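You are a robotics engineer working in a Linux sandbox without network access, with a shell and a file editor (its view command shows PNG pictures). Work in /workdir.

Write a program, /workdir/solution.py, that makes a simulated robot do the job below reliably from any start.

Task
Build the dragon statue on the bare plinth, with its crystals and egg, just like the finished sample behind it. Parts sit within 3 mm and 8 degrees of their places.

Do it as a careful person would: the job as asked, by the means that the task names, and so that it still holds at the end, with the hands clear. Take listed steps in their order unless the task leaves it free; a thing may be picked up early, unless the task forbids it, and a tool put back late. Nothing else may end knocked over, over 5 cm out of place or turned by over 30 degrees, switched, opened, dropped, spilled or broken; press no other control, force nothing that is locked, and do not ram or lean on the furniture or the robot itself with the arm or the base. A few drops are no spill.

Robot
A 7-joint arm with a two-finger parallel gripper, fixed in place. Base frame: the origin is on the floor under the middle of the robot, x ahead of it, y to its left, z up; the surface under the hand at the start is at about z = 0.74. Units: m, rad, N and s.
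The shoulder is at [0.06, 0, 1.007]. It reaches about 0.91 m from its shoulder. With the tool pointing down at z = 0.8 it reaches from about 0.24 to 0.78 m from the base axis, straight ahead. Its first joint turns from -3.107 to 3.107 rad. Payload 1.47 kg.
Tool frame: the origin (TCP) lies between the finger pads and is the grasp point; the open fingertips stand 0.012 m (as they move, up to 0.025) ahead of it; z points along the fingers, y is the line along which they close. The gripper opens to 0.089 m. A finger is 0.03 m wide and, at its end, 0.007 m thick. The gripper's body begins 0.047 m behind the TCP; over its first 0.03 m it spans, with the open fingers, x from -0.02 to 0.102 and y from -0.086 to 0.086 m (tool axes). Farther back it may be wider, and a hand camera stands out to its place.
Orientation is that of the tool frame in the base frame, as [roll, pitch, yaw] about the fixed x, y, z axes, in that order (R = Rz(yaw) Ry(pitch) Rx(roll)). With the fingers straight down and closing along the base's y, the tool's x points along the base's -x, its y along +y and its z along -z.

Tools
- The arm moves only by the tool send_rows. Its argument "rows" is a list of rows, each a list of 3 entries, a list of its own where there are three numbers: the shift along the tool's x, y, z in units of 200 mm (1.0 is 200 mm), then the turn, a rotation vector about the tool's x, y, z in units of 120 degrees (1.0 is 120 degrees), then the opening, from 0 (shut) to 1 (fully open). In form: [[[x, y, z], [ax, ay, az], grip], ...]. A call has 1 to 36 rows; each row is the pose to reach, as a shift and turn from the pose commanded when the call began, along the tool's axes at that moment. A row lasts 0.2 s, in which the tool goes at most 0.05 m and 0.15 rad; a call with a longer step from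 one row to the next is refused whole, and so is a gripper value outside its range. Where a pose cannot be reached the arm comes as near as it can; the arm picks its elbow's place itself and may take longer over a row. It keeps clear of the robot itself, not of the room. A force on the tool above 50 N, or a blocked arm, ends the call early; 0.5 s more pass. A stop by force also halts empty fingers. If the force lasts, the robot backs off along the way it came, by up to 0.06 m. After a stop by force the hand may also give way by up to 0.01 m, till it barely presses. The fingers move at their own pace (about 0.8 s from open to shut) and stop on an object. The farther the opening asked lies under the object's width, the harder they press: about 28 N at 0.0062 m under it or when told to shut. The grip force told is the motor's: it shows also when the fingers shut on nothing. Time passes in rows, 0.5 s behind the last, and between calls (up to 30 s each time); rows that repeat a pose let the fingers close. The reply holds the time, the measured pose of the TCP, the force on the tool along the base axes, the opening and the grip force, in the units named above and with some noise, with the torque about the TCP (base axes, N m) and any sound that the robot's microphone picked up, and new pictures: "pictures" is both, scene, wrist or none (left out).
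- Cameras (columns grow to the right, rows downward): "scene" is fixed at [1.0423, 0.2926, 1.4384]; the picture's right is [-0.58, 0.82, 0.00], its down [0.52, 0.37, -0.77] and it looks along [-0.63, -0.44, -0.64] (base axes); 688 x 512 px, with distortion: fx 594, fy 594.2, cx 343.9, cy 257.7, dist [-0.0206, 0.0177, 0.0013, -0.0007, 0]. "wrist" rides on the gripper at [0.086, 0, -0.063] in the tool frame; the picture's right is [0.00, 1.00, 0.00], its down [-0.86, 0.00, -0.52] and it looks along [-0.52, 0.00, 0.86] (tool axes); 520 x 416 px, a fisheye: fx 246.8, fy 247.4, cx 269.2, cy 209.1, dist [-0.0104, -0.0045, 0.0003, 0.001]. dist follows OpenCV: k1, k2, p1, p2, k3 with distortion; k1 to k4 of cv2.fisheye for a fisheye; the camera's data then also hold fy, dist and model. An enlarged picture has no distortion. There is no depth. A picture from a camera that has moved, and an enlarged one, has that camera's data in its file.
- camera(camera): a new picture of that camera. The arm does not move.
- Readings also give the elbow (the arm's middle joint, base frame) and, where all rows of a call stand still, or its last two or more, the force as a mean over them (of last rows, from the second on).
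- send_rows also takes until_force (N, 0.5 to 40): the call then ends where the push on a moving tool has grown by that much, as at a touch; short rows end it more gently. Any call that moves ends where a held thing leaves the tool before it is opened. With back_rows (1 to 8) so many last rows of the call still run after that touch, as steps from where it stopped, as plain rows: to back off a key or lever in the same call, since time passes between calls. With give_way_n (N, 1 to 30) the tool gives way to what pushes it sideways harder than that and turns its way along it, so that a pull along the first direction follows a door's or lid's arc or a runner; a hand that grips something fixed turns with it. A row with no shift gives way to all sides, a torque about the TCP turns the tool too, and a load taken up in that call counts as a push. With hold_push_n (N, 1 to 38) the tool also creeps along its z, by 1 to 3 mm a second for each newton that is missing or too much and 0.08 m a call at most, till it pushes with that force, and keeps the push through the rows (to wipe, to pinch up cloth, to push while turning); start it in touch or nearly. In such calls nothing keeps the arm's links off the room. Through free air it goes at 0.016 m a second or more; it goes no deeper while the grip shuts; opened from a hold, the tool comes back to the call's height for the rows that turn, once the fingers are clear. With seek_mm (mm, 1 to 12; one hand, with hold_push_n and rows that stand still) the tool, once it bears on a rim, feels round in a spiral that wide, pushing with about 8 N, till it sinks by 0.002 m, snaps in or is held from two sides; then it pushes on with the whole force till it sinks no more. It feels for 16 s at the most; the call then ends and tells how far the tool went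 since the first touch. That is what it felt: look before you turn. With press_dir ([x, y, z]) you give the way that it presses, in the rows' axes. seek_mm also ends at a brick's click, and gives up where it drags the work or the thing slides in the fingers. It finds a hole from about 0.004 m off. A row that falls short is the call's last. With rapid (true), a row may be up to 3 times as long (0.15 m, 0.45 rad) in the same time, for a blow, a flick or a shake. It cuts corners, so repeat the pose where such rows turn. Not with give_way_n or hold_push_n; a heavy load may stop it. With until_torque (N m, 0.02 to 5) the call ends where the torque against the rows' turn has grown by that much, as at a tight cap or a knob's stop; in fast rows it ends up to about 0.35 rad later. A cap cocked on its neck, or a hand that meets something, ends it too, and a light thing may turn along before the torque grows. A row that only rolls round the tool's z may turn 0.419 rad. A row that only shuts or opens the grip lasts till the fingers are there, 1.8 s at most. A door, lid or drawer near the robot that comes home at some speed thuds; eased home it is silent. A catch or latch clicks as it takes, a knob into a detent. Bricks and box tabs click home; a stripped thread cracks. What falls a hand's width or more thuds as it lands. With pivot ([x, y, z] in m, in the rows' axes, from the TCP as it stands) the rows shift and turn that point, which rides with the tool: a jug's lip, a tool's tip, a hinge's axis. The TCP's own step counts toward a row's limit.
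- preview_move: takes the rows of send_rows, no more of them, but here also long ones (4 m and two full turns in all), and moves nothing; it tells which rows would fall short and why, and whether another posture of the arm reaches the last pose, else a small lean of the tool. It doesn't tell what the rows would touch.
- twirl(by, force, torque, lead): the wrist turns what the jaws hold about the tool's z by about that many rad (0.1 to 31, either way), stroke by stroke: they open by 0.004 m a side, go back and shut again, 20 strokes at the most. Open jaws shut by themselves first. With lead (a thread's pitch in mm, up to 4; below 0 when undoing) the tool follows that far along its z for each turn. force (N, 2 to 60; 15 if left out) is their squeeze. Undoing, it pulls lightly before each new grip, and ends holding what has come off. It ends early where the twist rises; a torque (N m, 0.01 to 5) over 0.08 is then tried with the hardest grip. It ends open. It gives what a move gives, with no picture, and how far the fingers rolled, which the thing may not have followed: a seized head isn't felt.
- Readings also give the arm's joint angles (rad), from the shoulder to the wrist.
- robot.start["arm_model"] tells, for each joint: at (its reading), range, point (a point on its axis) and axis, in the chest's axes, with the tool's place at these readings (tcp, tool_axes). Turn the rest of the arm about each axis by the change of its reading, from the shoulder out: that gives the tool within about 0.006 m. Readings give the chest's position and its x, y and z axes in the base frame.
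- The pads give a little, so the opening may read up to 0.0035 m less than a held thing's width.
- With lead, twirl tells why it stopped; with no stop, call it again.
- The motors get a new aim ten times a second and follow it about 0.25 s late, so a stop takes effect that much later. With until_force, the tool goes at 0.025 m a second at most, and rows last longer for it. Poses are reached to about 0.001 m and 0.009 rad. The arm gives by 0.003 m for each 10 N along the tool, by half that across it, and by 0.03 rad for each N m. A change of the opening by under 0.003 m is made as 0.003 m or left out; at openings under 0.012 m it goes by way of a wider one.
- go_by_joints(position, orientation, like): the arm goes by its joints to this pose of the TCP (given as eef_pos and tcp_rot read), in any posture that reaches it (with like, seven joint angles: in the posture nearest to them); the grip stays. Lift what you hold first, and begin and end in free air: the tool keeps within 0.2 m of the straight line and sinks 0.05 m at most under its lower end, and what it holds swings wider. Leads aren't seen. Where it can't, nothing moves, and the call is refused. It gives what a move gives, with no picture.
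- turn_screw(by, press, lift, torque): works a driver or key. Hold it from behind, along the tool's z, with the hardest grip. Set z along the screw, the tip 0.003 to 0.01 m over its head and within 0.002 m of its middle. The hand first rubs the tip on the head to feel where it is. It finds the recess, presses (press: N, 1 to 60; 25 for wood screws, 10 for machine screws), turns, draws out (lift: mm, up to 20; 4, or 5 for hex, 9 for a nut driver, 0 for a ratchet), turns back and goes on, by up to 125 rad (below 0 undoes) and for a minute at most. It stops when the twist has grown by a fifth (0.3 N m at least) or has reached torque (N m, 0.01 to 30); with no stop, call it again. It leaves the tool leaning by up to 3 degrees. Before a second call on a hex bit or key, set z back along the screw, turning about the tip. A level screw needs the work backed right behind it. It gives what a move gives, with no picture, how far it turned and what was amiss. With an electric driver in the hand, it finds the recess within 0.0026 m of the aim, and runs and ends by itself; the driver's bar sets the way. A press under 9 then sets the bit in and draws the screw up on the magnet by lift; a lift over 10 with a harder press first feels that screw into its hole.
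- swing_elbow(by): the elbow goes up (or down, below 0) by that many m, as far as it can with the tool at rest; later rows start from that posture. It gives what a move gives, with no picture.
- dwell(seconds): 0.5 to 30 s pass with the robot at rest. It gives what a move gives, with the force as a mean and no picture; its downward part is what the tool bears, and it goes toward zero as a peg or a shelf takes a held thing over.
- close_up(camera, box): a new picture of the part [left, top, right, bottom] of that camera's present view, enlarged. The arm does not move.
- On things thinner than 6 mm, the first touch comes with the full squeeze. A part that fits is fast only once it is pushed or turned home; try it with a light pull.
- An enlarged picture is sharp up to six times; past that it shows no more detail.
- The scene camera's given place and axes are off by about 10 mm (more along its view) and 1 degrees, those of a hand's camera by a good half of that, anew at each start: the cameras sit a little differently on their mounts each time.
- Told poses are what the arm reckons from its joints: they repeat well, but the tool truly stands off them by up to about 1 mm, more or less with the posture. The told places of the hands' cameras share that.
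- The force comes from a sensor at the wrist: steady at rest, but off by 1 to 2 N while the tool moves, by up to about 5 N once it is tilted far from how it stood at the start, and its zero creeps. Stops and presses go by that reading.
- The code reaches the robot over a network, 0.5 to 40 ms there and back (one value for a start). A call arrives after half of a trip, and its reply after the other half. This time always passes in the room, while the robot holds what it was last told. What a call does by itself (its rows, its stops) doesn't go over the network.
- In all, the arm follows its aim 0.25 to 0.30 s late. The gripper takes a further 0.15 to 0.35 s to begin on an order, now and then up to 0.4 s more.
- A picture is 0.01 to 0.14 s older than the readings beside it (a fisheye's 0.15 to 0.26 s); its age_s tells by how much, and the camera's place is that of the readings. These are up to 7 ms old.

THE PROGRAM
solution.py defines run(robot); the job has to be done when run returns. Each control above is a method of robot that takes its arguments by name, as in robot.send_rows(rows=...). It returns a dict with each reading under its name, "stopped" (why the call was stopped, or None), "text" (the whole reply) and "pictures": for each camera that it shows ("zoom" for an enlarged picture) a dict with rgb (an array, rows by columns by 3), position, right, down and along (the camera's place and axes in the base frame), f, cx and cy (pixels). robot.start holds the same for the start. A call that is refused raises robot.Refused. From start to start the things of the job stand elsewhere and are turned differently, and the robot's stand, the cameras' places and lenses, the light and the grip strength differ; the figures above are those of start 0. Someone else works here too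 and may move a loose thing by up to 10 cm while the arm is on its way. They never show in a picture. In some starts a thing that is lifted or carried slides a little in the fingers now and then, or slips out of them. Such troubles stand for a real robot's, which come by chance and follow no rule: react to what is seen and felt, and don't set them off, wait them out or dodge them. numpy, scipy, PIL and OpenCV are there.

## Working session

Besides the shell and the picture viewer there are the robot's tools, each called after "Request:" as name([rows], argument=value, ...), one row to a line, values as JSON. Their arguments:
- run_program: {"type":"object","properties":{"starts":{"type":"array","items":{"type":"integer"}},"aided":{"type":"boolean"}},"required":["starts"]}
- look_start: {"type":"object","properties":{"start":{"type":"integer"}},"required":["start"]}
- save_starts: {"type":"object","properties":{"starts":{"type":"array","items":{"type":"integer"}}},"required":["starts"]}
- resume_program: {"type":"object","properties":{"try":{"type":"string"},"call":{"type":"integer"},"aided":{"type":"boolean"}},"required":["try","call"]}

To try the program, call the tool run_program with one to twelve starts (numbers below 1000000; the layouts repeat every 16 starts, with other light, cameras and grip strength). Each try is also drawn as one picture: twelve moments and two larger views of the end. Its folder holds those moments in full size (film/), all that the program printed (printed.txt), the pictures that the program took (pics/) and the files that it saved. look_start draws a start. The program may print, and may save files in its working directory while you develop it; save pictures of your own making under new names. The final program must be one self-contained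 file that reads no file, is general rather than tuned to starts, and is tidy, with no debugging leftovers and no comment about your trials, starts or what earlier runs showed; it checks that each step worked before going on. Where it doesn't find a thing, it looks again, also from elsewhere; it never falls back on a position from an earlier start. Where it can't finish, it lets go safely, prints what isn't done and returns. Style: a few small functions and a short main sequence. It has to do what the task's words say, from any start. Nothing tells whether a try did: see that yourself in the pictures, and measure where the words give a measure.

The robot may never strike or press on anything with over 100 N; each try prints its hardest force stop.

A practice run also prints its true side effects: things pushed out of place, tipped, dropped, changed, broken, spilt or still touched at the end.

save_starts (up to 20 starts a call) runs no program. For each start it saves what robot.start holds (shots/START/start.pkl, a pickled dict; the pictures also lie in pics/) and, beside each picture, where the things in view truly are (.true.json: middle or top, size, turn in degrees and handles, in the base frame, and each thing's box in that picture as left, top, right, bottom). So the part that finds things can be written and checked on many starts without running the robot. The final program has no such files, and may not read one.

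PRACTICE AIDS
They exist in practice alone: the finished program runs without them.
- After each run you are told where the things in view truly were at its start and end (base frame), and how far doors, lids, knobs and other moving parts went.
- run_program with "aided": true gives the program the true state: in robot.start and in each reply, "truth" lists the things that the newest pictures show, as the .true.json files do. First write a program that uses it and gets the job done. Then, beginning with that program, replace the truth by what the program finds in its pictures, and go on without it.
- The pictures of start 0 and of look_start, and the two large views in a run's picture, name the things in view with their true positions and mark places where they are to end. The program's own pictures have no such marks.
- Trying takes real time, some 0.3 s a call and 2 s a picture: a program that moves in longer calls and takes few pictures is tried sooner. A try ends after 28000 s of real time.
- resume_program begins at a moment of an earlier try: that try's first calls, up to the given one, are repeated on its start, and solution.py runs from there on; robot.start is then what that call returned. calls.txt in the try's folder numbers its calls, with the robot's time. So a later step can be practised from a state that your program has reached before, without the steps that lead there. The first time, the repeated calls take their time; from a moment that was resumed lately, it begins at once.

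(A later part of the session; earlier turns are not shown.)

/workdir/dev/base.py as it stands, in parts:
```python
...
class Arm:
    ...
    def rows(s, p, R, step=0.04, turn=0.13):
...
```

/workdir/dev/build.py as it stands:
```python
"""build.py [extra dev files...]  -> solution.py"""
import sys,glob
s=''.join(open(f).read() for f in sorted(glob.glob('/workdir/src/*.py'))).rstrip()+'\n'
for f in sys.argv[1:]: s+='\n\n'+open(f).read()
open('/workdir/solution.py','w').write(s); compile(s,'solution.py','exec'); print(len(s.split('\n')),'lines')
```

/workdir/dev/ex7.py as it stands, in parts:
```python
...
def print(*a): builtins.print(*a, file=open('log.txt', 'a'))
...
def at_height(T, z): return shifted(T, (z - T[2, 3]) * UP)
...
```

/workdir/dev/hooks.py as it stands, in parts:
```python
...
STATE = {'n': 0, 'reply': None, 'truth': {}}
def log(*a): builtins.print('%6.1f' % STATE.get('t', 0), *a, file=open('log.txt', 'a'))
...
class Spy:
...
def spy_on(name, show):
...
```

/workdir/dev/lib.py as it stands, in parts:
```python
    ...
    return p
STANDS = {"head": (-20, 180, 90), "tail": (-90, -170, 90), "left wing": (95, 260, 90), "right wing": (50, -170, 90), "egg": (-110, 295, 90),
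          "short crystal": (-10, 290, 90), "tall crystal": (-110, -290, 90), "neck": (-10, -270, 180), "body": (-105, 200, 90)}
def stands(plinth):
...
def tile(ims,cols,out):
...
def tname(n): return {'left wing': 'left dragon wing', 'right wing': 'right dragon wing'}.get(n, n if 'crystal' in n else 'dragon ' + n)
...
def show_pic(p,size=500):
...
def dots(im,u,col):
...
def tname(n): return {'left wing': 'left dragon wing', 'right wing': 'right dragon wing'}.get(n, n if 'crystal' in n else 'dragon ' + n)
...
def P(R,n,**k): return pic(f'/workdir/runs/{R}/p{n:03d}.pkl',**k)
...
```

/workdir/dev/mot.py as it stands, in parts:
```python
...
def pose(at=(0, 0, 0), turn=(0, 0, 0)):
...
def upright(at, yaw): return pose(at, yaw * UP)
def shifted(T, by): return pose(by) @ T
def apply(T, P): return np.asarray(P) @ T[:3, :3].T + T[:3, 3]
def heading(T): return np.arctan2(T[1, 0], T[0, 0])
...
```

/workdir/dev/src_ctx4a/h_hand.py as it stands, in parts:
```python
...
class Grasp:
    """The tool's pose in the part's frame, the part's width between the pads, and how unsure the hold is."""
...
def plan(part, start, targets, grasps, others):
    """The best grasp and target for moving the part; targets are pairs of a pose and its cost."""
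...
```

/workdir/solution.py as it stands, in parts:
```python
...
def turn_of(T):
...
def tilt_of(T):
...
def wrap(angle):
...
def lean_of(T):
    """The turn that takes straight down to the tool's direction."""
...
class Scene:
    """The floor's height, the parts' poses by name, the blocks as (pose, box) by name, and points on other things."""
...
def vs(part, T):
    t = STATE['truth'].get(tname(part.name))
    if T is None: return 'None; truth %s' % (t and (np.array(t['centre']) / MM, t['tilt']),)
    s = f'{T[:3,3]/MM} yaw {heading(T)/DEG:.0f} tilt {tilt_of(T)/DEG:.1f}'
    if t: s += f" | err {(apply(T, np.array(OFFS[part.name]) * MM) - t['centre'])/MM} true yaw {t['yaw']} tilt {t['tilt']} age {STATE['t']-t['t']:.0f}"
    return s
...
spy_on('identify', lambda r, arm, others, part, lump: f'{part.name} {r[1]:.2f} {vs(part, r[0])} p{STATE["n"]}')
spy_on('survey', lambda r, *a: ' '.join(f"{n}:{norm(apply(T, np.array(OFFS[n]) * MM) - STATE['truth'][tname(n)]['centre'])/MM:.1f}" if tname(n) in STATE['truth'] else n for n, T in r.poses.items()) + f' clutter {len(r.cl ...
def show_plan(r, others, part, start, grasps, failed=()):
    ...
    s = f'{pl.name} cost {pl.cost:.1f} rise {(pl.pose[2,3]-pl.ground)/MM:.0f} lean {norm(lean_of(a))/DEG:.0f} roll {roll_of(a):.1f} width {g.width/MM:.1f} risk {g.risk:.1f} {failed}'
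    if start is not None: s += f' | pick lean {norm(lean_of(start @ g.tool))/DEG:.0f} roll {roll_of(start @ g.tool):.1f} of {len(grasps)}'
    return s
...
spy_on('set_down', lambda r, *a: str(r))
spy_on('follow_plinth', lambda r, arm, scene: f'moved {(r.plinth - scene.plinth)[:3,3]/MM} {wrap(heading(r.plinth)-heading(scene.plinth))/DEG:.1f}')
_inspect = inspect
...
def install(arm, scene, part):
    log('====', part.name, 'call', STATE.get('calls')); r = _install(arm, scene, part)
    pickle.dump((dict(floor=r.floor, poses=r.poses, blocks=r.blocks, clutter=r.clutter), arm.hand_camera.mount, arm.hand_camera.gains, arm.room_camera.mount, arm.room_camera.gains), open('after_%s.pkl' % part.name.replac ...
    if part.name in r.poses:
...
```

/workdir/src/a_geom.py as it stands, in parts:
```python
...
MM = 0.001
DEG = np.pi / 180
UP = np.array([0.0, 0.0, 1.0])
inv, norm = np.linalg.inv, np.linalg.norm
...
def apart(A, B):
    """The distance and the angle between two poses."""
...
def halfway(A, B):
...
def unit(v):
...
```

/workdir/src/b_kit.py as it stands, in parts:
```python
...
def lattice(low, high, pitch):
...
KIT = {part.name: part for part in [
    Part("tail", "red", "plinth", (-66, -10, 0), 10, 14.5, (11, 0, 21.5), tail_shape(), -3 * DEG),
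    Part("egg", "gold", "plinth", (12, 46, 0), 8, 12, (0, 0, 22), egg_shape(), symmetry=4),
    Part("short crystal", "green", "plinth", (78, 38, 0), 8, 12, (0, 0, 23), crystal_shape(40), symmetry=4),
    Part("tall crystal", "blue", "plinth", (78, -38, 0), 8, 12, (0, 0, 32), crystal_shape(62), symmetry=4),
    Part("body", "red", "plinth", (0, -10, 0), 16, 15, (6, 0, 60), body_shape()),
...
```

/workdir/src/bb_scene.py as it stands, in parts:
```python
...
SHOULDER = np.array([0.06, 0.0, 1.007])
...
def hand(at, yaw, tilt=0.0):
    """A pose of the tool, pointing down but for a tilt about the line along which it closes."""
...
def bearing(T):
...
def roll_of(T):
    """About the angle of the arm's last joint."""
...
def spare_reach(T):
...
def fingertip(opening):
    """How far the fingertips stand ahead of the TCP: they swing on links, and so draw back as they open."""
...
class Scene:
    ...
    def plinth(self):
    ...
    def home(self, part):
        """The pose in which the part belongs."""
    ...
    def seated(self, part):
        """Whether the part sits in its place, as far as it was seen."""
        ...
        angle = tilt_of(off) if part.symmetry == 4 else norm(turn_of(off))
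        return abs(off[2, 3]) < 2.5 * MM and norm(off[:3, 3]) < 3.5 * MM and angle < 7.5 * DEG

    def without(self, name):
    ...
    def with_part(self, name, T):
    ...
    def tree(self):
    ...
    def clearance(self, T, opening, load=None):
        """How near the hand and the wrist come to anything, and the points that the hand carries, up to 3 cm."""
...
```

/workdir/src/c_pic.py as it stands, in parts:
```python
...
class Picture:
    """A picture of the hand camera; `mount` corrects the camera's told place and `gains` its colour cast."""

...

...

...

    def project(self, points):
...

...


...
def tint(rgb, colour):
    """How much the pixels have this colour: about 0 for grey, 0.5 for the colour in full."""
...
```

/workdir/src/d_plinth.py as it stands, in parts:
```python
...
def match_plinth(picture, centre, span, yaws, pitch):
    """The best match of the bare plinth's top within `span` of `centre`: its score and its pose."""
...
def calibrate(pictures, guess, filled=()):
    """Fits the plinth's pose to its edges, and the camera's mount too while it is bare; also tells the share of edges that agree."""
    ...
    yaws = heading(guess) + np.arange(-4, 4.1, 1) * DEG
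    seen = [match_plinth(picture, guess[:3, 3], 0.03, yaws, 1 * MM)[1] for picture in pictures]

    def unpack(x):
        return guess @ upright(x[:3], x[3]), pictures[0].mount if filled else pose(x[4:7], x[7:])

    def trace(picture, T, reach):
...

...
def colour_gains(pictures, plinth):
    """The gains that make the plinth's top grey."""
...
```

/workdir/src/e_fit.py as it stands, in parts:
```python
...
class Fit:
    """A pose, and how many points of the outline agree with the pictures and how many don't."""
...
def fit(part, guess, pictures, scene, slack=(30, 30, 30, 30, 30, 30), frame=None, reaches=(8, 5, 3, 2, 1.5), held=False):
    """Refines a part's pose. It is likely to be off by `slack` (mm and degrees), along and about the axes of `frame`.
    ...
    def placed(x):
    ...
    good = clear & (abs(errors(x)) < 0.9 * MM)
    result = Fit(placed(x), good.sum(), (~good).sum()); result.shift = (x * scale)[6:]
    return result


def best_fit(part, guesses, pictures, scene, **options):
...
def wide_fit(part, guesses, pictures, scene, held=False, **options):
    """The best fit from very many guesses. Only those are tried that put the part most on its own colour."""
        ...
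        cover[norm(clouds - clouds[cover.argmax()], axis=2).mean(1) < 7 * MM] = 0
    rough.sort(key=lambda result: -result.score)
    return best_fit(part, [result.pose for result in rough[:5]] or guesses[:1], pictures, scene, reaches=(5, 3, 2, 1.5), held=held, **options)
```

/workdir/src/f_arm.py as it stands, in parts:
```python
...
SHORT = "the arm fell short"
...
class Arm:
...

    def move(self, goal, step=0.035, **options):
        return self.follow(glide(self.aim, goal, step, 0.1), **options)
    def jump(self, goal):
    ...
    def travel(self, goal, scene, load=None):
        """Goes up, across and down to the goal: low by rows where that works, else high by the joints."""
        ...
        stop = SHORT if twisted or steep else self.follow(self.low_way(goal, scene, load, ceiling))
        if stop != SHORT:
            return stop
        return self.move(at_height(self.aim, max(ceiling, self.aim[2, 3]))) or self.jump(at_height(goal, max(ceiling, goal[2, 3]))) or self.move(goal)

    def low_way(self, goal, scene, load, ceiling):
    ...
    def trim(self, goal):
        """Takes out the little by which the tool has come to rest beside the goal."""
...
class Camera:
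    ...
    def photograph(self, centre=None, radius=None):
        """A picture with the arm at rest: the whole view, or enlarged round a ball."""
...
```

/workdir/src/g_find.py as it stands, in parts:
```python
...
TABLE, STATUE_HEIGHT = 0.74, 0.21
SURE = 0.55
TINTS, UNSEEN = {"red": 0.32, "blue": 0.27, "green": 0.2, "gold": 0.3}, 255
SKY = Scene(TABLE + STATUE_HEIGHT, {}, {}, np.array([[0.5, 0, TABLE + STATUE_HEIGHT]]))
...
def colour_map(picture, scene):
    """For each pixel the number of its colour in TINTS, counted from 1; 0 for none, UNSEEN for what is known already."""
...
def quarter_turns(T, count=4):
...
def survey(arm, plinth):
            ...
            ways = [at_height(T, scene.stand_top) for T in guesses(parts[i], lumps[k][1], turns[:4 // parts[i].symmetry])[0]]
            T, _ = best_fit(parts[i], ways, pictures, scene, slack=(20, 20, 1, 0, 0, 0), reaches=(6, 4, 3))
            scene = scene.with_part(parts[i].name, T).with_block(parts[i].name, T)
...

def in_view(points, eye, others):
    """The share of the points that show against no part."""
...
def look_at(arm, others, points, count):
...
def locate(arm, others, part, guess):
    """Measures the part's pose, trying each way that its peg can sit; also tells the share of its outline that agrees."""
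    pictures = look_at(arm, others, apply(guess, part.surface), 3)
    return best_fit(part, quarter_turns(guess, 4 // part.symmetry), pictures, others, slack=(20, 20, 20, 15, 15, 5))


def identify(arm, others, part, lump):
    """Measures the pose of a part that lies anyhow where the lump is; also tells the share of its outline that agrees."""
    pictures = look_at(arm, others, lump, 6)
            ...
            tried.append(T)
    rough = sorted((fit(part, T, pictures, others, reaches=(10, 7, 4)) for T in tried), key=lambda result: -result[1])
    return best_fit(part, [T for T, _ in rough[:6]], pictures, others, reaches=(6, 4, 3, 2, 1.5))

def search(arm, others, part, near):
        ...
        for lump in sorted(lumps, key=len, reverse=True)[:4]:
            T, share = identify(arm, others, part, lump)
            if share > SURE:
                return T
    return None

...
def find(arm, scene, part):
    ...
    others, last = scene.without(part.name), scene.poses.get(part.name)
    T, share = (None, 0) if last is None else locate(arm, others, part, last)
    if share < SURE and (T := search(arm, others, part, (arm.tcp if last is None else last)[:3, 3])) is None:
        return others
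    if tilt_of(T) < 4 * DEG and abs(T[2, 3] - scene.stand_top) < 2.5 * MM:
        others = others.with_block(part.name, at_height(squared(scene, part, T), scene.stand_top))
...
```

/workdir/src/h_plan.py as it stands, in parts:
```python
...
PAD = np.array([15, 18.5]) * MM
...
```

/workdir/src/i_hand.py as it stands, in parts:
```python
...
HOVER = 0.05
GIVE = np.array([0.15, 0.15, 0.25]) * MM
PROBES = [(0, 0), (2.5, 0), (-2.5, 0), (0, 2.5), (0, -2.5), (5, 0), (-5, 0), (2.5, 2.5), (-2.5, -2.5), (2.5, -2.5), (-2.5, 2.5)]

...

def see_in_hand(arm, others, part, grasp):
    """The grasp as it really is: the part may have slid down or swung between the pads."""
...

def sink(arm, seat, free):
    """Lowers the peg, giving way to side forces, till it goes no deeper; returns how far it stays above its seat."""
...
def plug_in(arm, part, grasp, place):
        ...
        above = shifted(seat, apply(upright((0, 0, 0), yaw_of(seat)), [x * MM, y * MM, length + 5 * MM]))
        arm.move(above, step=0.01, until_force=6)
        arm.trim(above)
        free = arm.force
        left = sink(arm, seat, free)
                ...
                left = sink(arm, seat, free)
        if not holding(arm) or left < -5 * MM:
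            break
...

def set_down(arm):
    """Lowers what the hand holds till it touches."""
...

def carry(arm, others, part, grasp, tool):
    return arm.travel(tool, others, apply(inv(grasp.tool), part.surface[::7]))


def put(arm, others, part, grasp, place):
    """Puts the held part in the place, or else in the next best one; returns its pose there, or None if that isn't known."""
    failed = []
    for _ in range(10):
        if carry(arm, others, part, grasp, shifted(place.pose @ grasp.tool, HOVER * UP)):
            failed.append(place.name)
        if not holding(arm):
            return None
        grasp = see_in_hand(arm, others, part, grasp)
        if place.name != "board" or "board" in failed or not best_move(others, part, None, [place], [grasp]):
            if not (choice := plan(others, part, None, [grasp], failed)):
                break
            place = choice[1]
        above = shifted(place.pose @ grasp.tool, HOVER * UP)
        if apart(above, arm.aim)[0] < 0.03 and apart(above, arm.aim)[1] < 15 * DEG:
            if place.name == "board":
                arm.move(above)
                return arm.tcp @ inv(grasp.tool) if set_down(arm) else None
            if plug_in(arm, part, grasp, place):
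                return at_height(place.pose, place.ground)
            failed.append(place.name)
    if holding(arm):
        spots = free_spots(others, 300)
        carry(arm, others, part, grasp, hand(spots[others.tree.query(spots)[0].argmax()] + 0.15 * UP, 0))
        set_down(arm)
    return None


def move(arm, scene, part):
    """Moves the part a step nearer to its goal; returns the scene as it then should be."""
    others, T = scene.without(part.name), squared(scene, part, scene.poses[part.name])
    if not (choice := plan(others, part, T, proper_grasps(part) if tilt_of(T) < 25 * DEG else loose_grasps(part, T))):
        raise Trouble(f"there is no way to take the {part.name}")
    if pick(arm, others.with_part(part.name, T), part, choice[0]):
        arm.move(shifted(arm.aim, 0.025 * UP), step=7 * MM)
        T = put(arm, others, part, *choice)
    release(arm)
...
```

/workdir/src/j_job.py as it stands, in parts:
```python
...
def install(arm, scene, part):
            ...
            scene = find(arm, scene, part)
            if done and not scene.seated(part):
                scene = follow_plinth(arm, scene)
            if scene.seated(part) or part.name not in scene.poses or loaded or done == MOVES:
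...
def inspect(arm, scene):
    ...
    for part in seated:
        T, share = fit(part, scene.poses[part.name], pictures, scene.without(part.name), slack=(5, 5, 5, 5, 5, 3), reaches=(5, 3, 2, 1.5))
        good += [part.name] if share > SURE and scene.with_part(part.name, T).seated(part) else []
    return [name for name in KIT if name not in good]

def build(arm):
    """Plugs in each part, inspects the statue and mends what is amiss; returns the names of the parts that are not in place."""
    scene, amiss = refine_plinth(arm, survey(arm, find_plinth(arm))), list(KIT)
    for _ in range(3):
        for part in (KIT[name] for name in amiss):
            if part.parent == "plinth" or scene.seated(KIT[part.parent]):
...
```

```bash
cd /workdir && cp -r src dev/src_ctx6 && grep -h follow_plinth runs/020_start*/log.txt | cut -c1-70 | head -20; python3 - <<'E'
import re
def sub(f,a,b,n=1):
    s=open(f).read(); assert s.count(a)>=1,(f,a); open(f,'w').write(s.replace(a,b) if n==0 else s.replace(a,b,n))
sub('src/e_fit.py',"""    result = Fit(placed(x), good.sum(), (~good).sum()); result.shift = (x * scale)[6:]
    return result
""","""    return Fit(placed(x), good.sum(), (~good).sum())
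""")
sub('src/d_plinth.py',"""    seen = [match_plinth(picture, guess[:3, 3], 0.03, yaws, 1 * MM)[1] for picture in pictures]

    def unpack(x):
        return guess @ upright(x[:3], x[3]), pictures[0].mount if filled else pose(x[4:7], x[7:])
""","""    seen, known = [match_plinth(picture, guess[:3, 3], 0.03, yaws, 1 * MM)[1] for picture in pictures], pictures[0].mount

    def unpack(x):
        return guess @ upright(x[:3], x[3]), known if filled else known @ pose(x[4:7], x[7:])
""")
sub('src/c_pic.py','"""A picture of the hand camera; `mount` corrects','"""A picture with the state of the hand; `mount` corrects')
sub('src/bb_scene.py',"""        return abs(off[2, 3]) < 2.5 * MM and norm(off[:3, 3]) < 3.5 * MM and angle < 7.5 * DEG
""","""        return -5 * MM < off[2, 3] < 2.5 * MM and norm(off[:2, 3]) < 4.5 * MM and angle < 10 * DEG
""")
g='src/g_find.py'
sub(g,"T, _ = best_fit(parts[i], ways, pictures, scene, slack=(20, 20, 1, 0, 0, 0), reaches=(6, 4, 3))","T = best_fit(parts[i], ways, pictures, scene, slack=(20, 20, 1, 0, 0, 0), reaches=(6, 4, 3)).pose")
sub(g,'''def in_view(''','''def calibrate_room_camera(arm, scene):
    """Corrects the room camera's told place and its colours on the bare plinth."""
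    camera, centre = arm.room_camera, scene.plinth[:3, 3]
    arm.travel(hand(centre + 0.1 * unit((centre - camera.place[:3, 3]) * [1, 1, 0]) + 0.3 * UP, 0), scene)
    for radius in (0.2, 0.135):
        picture = camera.photograph(centre, radius)
        seen, mount, share = calibrate([picture], match_plinth(picture, centre, 0.08, [heading(scene.plinth)], 1.5 * MM)[1])
        if share > SURE:
            camera.mount = inv(picture.told) @ scene.plinth @ inv(seen) @ picture.told @ mount
            camera.gains = camera.gains * colour_gains([picture], seen)


def in_view(''')
sub(g,'''    """Measures the part's pose, trying each way that its peg can sit; also tells the share of its outline that agrees."""
    pictures = look_at(arm, others, apply(guess, part.surface), 3)
    return best_fit(part, quarter_turns(guess, 4 // part.symmetry), pictures, others, slack=(20, 20, 20, 15, 15, 5))
''','''    """Measures the part's pose; unless it was put in its place, each way that its peg can sit is tried."""
    pictures = look_at(arm, others, apply(guess, part.surface), 3)
    ways = 1 if others.with_part(part.name, guess).seated(part) else 4 // part.symmetry
    return best_fit(part, quarter_turns(guess, ways), pictures, others, slack=(20, 20, 20, 15, 15, 5))
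''')
sub(g,'''where the lump is; also tells the share of its outline that agrees."""''','''where the lump is."""''')
sub(g,'''key=lambda result: -result[1])
    return best_fit(part, [T for T, _ in rough[:6]], pictures, others, reaches=(6, 4, 3, 2, 1.5))''','''key=lambda result: -result.score)
    return best_fit(part, [result.pose for result in rough[:6]], pictures, others, reaches=(6, 4, 3, 2, 1.5))''')
sub(g,'''            T, share = identify(arm, others, part, lump)
            if share > SURE:
                return T
''','''            if (result := identify(arm, others, part, lump)).share > SURE:
                return result.pose
''')
sub(g,'''    T, share = (None, 0) if last is None else locate(arm, others, part, last)
    if share < SURE and (T := search(arm, others, part, (arm.tcp if last is None else last)[:3, 3])) is None:
        return others
''','''    result = Fit(arm.tcp) if last is None else locate(arm, others, part, last)
    T = result.pose if result.share > SURE else search(arm, others, part, result.pose[:3, 3])
    if T is None:
        return others
''')
f='src/f_arm.py'
sub(f,'''        if stop != SHORT:
            return stop
        return self.move(at_height(self.aim, max(ceiling, self.aim[2, 3]))) or self.jump(at_height(goal, max(ceiling, goal[2, 3]))) or self.move(goal)
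''','''        return self.high_way(goal, ceiling) if stop == SHORT else stop

    def high_way(self, goal, ceiling):
        """Goes by the joints to above the goal, or else to an easy pose near there, and on by rows."""
        top = at_height(goal, max(ceiling, goal[2, 3]))
        stop = self.move(at_height(self.aim, max(ceiling, self.aim[2, 3])))
        stop = self.jump(top) if stop in (None, SHORT) else stop
        if stop == SHORT:
            self.jump(upright(SHOULDER * [1, 1, 0], bearing(goal)) @ hand((0.45, 0, top[2, 3]), -roll_of(goal)))
            stop = self.move(top)
        return self.move(goal) if stop in (None, SHORT) else stop
''')
h='src/i_hand.py'
s=open(h).read()
a=s.index('def see_in_hand'); b=s.index('def sink')
s=s[:a]+'''def carry(arm, others, part, grasp, tool):
    return arm.travel(tool, others, apply(inv(grasp.tool), part.surface[::7]))


def stage(arm, others, load):
    """Poses of the tool, one roll after another, in which the room camera sees the load against a plain ground."""
    view, size, roll = arm.room_camera.photograph(), norm(load, axis=1).max(), roll_of(arm.aim)
    busy = ((colour_map(view, others) > 0) | (tint(view.rgb, "gold") > 0.15)).astype(np.float32)
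    rolls = np.clip(roll, -1.3, 1.3) + np.radians([75, 25, -25, -75]) * np.copysign(1, roll)
    spots, options = apply(others.plinth, lattice((-0.2, -0.12, size), (0.2, 0.08, size + 0.2), 0.04).reshape(-1, 3)), []
    for spot in spots[others.tree.query(spots)[0] > size + 0.015]:
        sight = unit(view.eye - spot)
        lean = np.clip(np.arcsin(sight[2]) - 25 * DEG, 0, 28 * DEG) * unit(np.cross(-UP, sight))
        poses = [pose(spot, lean) @ hand((0, 0, 0), bearing(pose(spot)) - roll) for roll in rolls]
        ground = cv2.remap(busy, view.project(np.array([apply(T, load) for T in poses])), None, cv2.INTER_NEAREST, borderValue=2)
        options.append((ground.mean() + norm(spot - others.plinth[:3, 3]) / 2 + 10 * max(0.01 - spare_reach(poses[0]), 0), poses))
    options.sort(key=lambda option: option[0])
    return next((poses for _, poses in options if all(others.clearance(T, arm.opening, load) > 0.025 for T in poses)), [])


def fit_in_hand(part, grasp, pictures, others):
    """Fits the held part to the pictures: near where it should be, or else however it can have slid and swung."""
    pads, expected = pose((fingertip(grasp.width) - PAD[1]) * UP), inv(grasp.tool)
    slack = (5, 0.5, 8, 2, 10, 2) if grasp.risk == 0 else (5, 2, 8, 8, 10, 8)
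    near = fit(part, expected, pictures, others, slack, pads, (6, 4, 2.5, 1.5, 1.5), held=True)
    if near.share > CERTAIN:
        return near
    x, z, swing = lattice((-16, -8, -90), (16, 28, 90), (4, 4, 6)).reshape(-1, 3).T[..., None]
    moves = pads @ pose((x * [1, 0, 0] + z * UP) * MM, swing * [0, DEG, 0]) @ inv(pads)
    far = wide_fit(part, moves @ expected, pictures, others, slack=np.multiply(slack, 1.5), frame=pads, held=True)
    return far if far.score > 1.2 * near.score else near


def see_in_hand(arm, others, part, grasp):
    """The grasp as the room camera sees it, for the part may have slid or swung between the pads."""
    load, best = apply(inv(grasp.tool), part.surface[::7]), Fit(inv(grasp.tool))
    for _ in range(2):
        pictures = [arm.room_camera.photograph(T[:3, 3], norm(load, axis=1).max() + 0.02)
                    for T in stage(arm, others, load) if holding(arm) and not arm.travel(T, others, load)]
        if len(pictures) > 1 and holding(arm):
            best = max(best, fit_in_hand(part, grasp, pictures, others), key=lambda result: result.share)
        if best.share > CERTAIN or not holding(arm):
            break
    if best.share < SURE:
        return grasp
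    distance, angle = apart(best.pose, inv(grasp.tool))
    unmoved = distance < 3 * MM and angle < 4 * DEG and grasp.risk == 0
    return Grasp(inv(halfway(best.pose, inv(grasp.tool)) if unmoved else best.pose), arm.opening, grasp.risk)


'''+s[b:]
a=s.index('def carry',s.index('def set_down')); b=s.index('def move(')
s=s[:a]+'''def put(arm, others, part, grasp, place):
    """Puts the held part in the place, or else in the next best one; returns its pose there, or None if that isn't known."""
    failed = []
    while holding(arm):
        grasp = see_in_hand(arm, others, part, grasp)
        if place.name != "board" or "board" in failed or not best_move(others, part, None, [place], [grasp]):
            _, place = plan(others, part, None, [grasp], failed) or (None, None)
        if place is None:
            spots = free_spots(others, 300)
            carry(arm, others, part, grasp, hand(spots[others.tree.query(spots)[0].argmax()] + 0.15 * UP, 0))
            set_down(arm)
            break
        if holding(arm) and not carry(arm, others, part, grasp, shifted(place.pose @ grasp.tool, HOVER * UP)):
            if place.name == "board":
                return arm.tcp @ inv(grasp.tool) if set_down(arm) else None
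            if plug_in(arm, part, grasp, place):
                return at_height(place.pose, place.ground)
        failed.append(place.name)
    return None


'''+s[b:]
s=s.replace("PROBES = [(0, 0), (2.5, 0), (-2.5, 0), (0, 2.5), (0, -2.5), (5, 0), (-5, 0), (2.5, 2.5), (-2.5, -2.5), (2.5, -2.5), (-2.5, 2.5)]","PROBES = [(0, 0), (2.5, 0), (-2.5, 0), (0, 2.5), (0, -2.5)]")
s=s.replace('''        arm.move(above, step=0.01, until_force=6)
        arm.trim(above)
''','''        if arm.move(above, step=0.01, until_force=5):
            break
        arm.trim(above)
''')
s=s.replace("if not holding(arm) or left < -5 * MM:","if not holding(arm) or not -5 * MM < left < length + 3 * MM:")
open(h,'w').write(s)
sub(g,"SURE = 0.55\n","SURE, CERTAIN = 0.55, 0.75\n")
j='src/j_job.py'
sub(j,'''        T, share = fit(part, scene.poses[part.name], pictures, scene.without(part.name), slack=(5, 5, 5, 5, 5, 3), reaches=(5, 3, 2, 1.5))
        good += [part.name] if share > SURE and scene.with_part(part.name, T).seated(part) else []
''','''        result = fit(part, scene.poses[part.name], pictures, scene.without(part.name), slack=(3, 3, 3, 3, 3, 2), reaches=(4, 2.5, 1.5))
        good += [part.name] if result.share > 0.3 and scene.with_part(part.name, result.pose).seated(part) else []
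''')
sub(j,'''            if done and not scene.seated(part):
''','''            if done and not (scene.seated(part) and apart(scene.home(part), scene.poses[part.name])[0] < 2.5 * MM):
''')
sub(j,'''list(KIT)
    for _ in range(3):''','''list(KIT)
    calibrate_room_camera(arm, scene)
    for _ in range(3):''')
E
python3 dev/build.py
```

```text
 659.0 follow_plinth moved [-0.1  0.2  0.4] -0.0 (1.3s)
 947.7 follow_plinth moved [-0.1  0.1 -0.1] 0.0 (1.4s)
1214.5 follow_plinth moved [0.  0.1 0.3] -0.0 (1.4s)
1300.0 follow_plinth moved [-0.  -0.  -0.1] -0.0 (1.3s)
1408.6 follow_plinth moved [ 0.  -0.  -0.2] 0.0 (1.4s)
1709.3 follow_plinth moved [-0.  -1.2  0.2] -0.0 (1.4s)
1765.9 follow_plinth moved [ 0.   0.1 -0.1] -0.0 (1.3s)
1819.8 follow_plinth moved [-0.1 -0.1 -0.1] 0.0 (1.3s)
2105.6 follow_plinth moved [-0.4  0.7  0.1] 0.0 (1.2s)
2173.1 follow_plinth moved [0. 0. 0.] -0.0 (1.3s)
2249.1 follow_plinth moved [-0.1  0.1 -0.1] -0.0 (1.4s)
2321.9 follow_plinth moved [ 0.1 -0.   0.1] 0.1 (1.3s)
2397.9 follow_plinth moved [-0.1 -0.1 -0. ] -0.1 (1.2s)
2476.7 follow_plinth moved [-0.   0.  -0.1] 0.0 (1.4s)
2550.3 follow_plinth moved [ 0.1 -0.  -0.1] 0.0 (1.3s)
2629.1 follow_plinth moved [0.1 0.1 0.3] -0.0 (1.3s)
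3038.7 follow_plinth moved [ 0.3  0.6 -0.1] -0.1 (1.3s)
3139.3 follow_plinth moved [ 0.2 -0.  -0. ] 0.0 (1.4s)
3359.3 follow_plinth moved [-0.  -0.   0.1] -0.0 (1.8s)
3414.1 follow_plinth moved [0.1 0.2 0.2] 0.0 (1.8s)
1502 lines
```

```bash
cd /workdir && python3 - <<'E'
h='src/i_hand.py'
s=open(h).read()
a=s.index('def put('); b=s.index('def move(')
s=s[:a]+'''def lay_aside(arm, others, part, grasp):
    """Lays what the hand holds on the board, as far from other things as can be."""
    spots = free_spots(others, 300)
    carry(arm, others, part, grasp, hand(spots[others.tree.query(spots)[0].argmax()] + 0.15 * UP, 0))
    set_down(arm)


def put(arm, others, part, grasp, place):
    """Puts the held part in the place, or else in the next best one; returns its pose there, or None if that isn't known."""
    failed = []
    while holding(arm) and (grasp := see_in_hand(arm, others, part, grasp)):
        if place.name != "board" or "board" in failed or not best_move(others, part, None, [place], [grasp]):
            if not (choice := plan(others, part, None, [grasp], failed)):
                return lay_aside(arm, others, part, grasp)
            place = choice[1]
        if not carry(arm, others, part, grasp, shifted(place.pose @ grasp.tool, HOVER * UP)):
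            if place.name == "board":
                return arm.tcp @ inv(grasp.tool) if set_down(arm) else None
            if plug_in(arm, part, grasp, place):
                return at_height(place.pose, place.ground)
        failed.append(place.name)
    return None


'''+s[b:]
s=s.replace('''        if len(pictures) > 1 and holding(arm):
            best = max(best, fit_in_hand(part, grasp, pictures, others), key=lambda result: result.share)
        if best.share > CERTAIN or not holding(arm):
            break
''','''        if not holding(arm):
            return None
        if len(pictures) > 1:
            best = max(best, fit_in_hand(part, grasp, pictures, others), key=lambda result: result.share)
        if best.share > CERTAIN:
            break
''').replace('"""The grasp as the room camera sees it, for the part may have slid or swung between the pads."""','"""The grasp as the room camera sees it, for the part may have slid or swung between the pads; None if it has slipped out."""')
open(h,'w').write(s)
E
cat > dev/ex13.py <<'E'
OFFS = {'tail': (-9.4, 17.6, 19.5), 'egg': (0, 0, 11.6), 'short crystal': (0, 0, 13.9), 'tall crystal': (0, 0, 25), 'body': (2.1, 0, 29.4), 'neck': (2.7, 0, 18.1),
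        'right wing': (-36.9, -21.6, 42.7), 'left wing': (-36.9, 22, 42.7), 'head': (5.3, 0, 16.1)}
CAP = 3000
def vs(part, T):
    t = STATE['truth'].get(tname(part.name))
    if T is None: return 'None; truth %s' % (t and (np.array(t['centre']) / MM, t['tilt']),)
    s = f'{T[:3,3]/MM} yaw {heading(T)/DEG:.0f} tilt {tilt_of(T)/DEG:.1f}'
    if t: s += f" | err {(apply(T, np.array(OFFS[part.name]) * MM) - t['centre'])/MM} true yaw {t['yaw']} tilt {t['tilt']} age {STATE['t']-t['t']:.0f}"
    return s
def plain(r): return dict(floor=r.floor, poses=r.poses, blocks=r.blocks, clutter=r.clutter)
def keep(kind, **d):
    STATE['k'] = STATE.get('k', 0) + 1; pickle.dump(dict(d, t=STATE['t'], n=STATE['n'], call=STATE['calls']), open('k%03d_%s.pkl' % (STATE['k'], kind), 'wb')); return 'k%d' % STATE['k']
spy_on('locate', lambda r, arm, others, part, guess: f'{part.name} {r.share:.2f} {vs(part, r.pose)} p{STATE["n"]}')
spy_on('identify', lambda r, arm, others, part, lump: f'{part.name} {r.share:.2f} {vs(part, r.pose)} p{STATE["n"]} ' + keep('identify', others=plain(others), part=part.name, lump=lump, pose=r.pose))
spy_on('survey', lambda r, *a: ' '.join(f"{n}:{norm(apply(T, np.array(OFFS[n]) * MM) - STATE['truth'][tname(n)]['centre'])/MM:.1f}" if tname(n) in STATE['truth'] else n for n, T in r.poses.items()) + f' clutter {len(r.clutter)}')
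def show_plan(r, others, part, start, grasps, failed=()):
    k = '' if all(g.risk == 0 for g in grasps) and r and r[1].name == 'goal' else keep('plan', others=plain(others), part=part.name, start=start, choice=r and (r[0].tool, r[0].width, r[1].pose))
    if not r: return 'NONE %s %s' % (failed, k)
    g, pl = r; a = pl.pose @ g.tool
    s = f'{pl.name} cost {pl.cost:.1f} rise {(pl.pose[2,3]-pl.ground)/MM:.0f} lean {norm(lean_of(a))/DEG:.0f} roll {roll_of(a):.1f} width {g.width/MM:.1f} risk {g.risk:.1f} {failed} {k}'
    if start is not None: s += f' | pick lean {norm(lean_of(start @ g.tool))/DEG:.0f} roll {roll_of(start @ g.tool):.1f} of {len(grasps)}'
    return s
spy_on('plan', show_plan)
spy_on('pick', lambda r, arm, scene, part, grasp: f'{r} opening {arm.opening/MM:.1f} of {grasp.width/MM:.1f} call {STATE["calls"]}')
def show_fit(r, part, grasp, pictures, others):
    d = r.pose @ grasp.tool; tip = np.array([0, 0, -part.peg_length * MM])
    k = keep('hand', others=plain(others), part=part.name, tool=grasp.tool, width=grasp.width, risk=grasp.risk, pose=r.pose, pictures=[p.n for p in pictures])
    return f'{r.share:.2f} {r.hits} tip {(apply(r.pose, tip) - apply(inv(grasp.tool), tip))/MM} turn {turn_of(d)/DEG} open {pictures[-1].opening/MM:.1f} {vs(part, pictures[-1].tcp @ r.pose)} {k}'
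spy_on('fit_in_hand', show_fit)
spy_on('see_in_hand', lambda r, *a: r is None and 'GONE')
_fit = fit
def fit(*a, **k):
    r = _fit(*a, **k)
    if STATE.get('inspect'): log('      inspect', a[0].name, '%.2f' % r.share, vs(a[0], r.pose), 'off', (inv(STATE['inspect'].home(a[0])) @ r.pose)[:3, 3] / MM)
    return r
spy_on('sink', lambda r, *a: '%.1f' % (r / MM))
spy_on('plug_in', lambda r, *a: str(r))
spy_on('set_down', lambda r, *a: str(r))
spy_on('follow_plinth', lambda r, arm, scene: f'moved {(r.plinth - scene.plinth)[:3,3]/MM} {wrap(heading(r.plinth)-heading(scene.plinth))/DEG:.1f}')
_inspect = inspect
def inspect(arm, scene):
    STATE['inspect'] = scene; r = _inspect(arm, scene); STATE['inspect'] = None; log('INSPECT', r); return r
class Capped(Exception): pass
_find = find
def find(arm, scene, part):
    if STATE['t'] > CAP: raise Capped()
    STATE['part'] = part.name
    return _find(arm, scene, part)
_install = install
def install(arm, scene, part):
    log('====', part.name, 'call', STATE.get('calls')); r = _install(arm, scene, part)
    pickle.dump((plain(r), arm.hand_camera.mount, arm.hand_camera.gains, arm.room_camera.mount, arm.room_camera.gains), open('after_%s.pkl' % part.name.replace(' ', '_'), 'wb'))
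    if part.name in r.poses:
        d = inv(r.home(part)) @ r.poses[part.name]; log('  seated', r.seated(part), d[:3, 3] / MM, turn_of(d) / DEG, 'call', STATE['calls'])
    else: log('  LOST')
    return r
_run = run
def run(robot):
    try: _run(Spy(robot))
    except Exception: log(traceback.format_exc())
    log('END')
E
python3 dev/build.py dev/hooks.py dev/ex13.py; python3 -m pyflakes solution.py 2>&1 | head
cat > /tmp/a.py <<'E'
exec(open('/workdir/dev/lib.py').read())
fix=load('/tmp/fix.pkl'); ims=[]
for s,name in [(54,'head'),(55,'neck'),(57,'left wing'),(59,'body'),(60,'egg'),(61,'tail')]:
    R=f'021_start{s}'; rec=load(f'runs/{R}/rec.pkl'); r=rec[name]; sc=Scene(**r['others']); part=KIT[name]
    view=P(R,rec['plinth']['wide']); view.mount=inv(view.told)@fix[R][0]@view.told
    arm=NS(room_camera=NS(photograph=lambda: view),aim=r['hover'],opening=.02)
    ld=apply(inv(r['tool']),part.surface[::7]); t=time.time(); ps=stage(arm,sc,ld)
    print(s,name,len(ps),apply(inv(sc.plinth),ps[0][:3,3]),[round(roll_of(T),1) for T in ps],'%.1fs'%(time.time()-t))
    im,k=show_pic(view,450)
    for T in ps: dots(im,view.project(apply(T,ld))*k,(0,255,0))
    ims.append(im)
tile(ims,3,'/tmp/m.png')
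E
python3 /tmp/a.py
```

```text
1617 lines
python3.13: No module named pyflakes
54 head 4 [0.12 0.08 0.08] [np.float64(2.6), np.float64(1.7), np.float64(0.9), np.float64(-0.0)] 0.1s
55 neck 4 [0.04 0.08 0.09] [np.float64(2.6), np.float64(1.7), np.float64(0.9), np.float64(-0.0)] 0.1s
57 left wing 4 [0.12 0.08 0.12] [np.float64(-2.6), np.float64(-1.7), np.float64(-0.9), np.float64(0.0)] 0.1s
59 body 4 [0.   0.04 0.16] [np.float64(1.3), np.float64(0.5), np.float64(-0.4), np.float64(-1.3)] 0.1s
60 egg 4 [ 0.   -0.04  0.08] [np.float64(-2.6), np.float64(-1.7), np.float64(-0.9), np.float64(0.0)] 0.1s
61 tail 4 [0.  0.  0.1] [np.float64(2.5), np.float64(1.7), np.float64(0.8), np.float64(-0.1)] 0.1s
```

View /tmp/m.png

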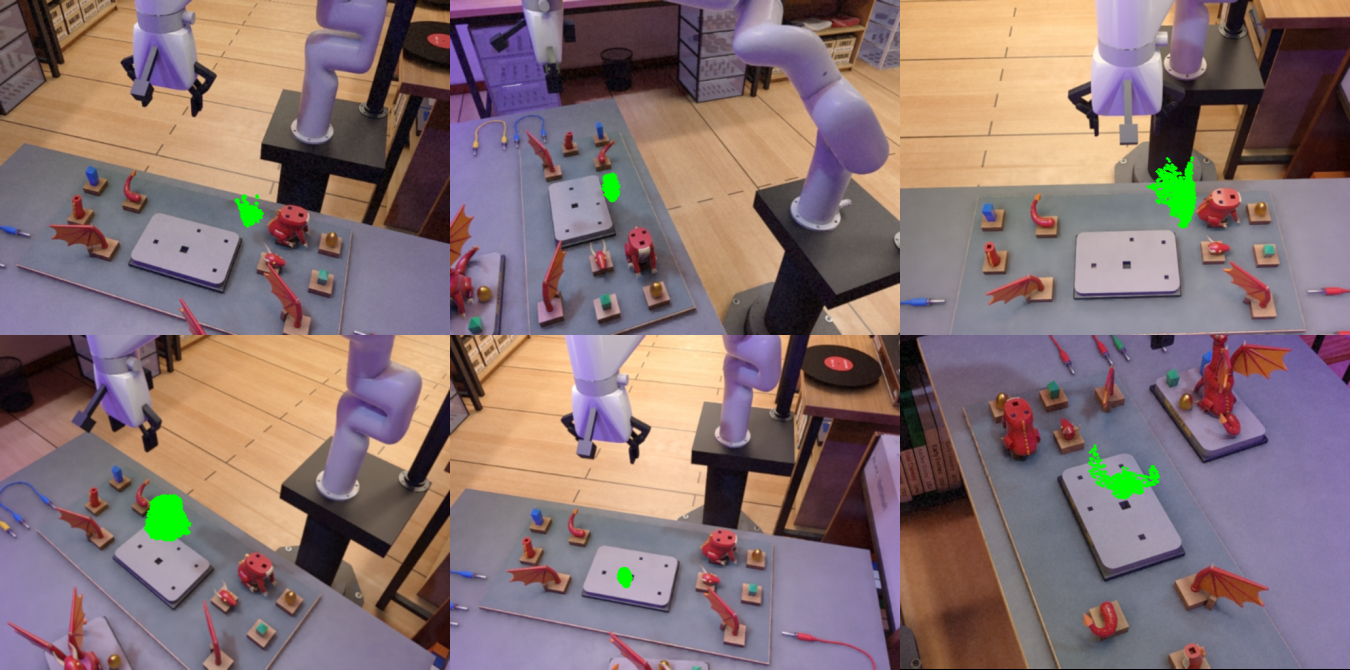

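```bash
cd /workdir && python3 - <<'E'
h='src/i_hand.py'
s=open(h).read()
s=s.replace("lattice((-0.2, -0.12, size), (0.2, 0.08, size + 0.2), 0.04)","lattice((-0.2, -0.12, size), (0.2, 0.04, size + 0.2), 0.04)")
open(h,'w').write(s)
E
python3 dev/build.py dev/hooks.py dev/ex13.py
```

```text
1617 lines
```

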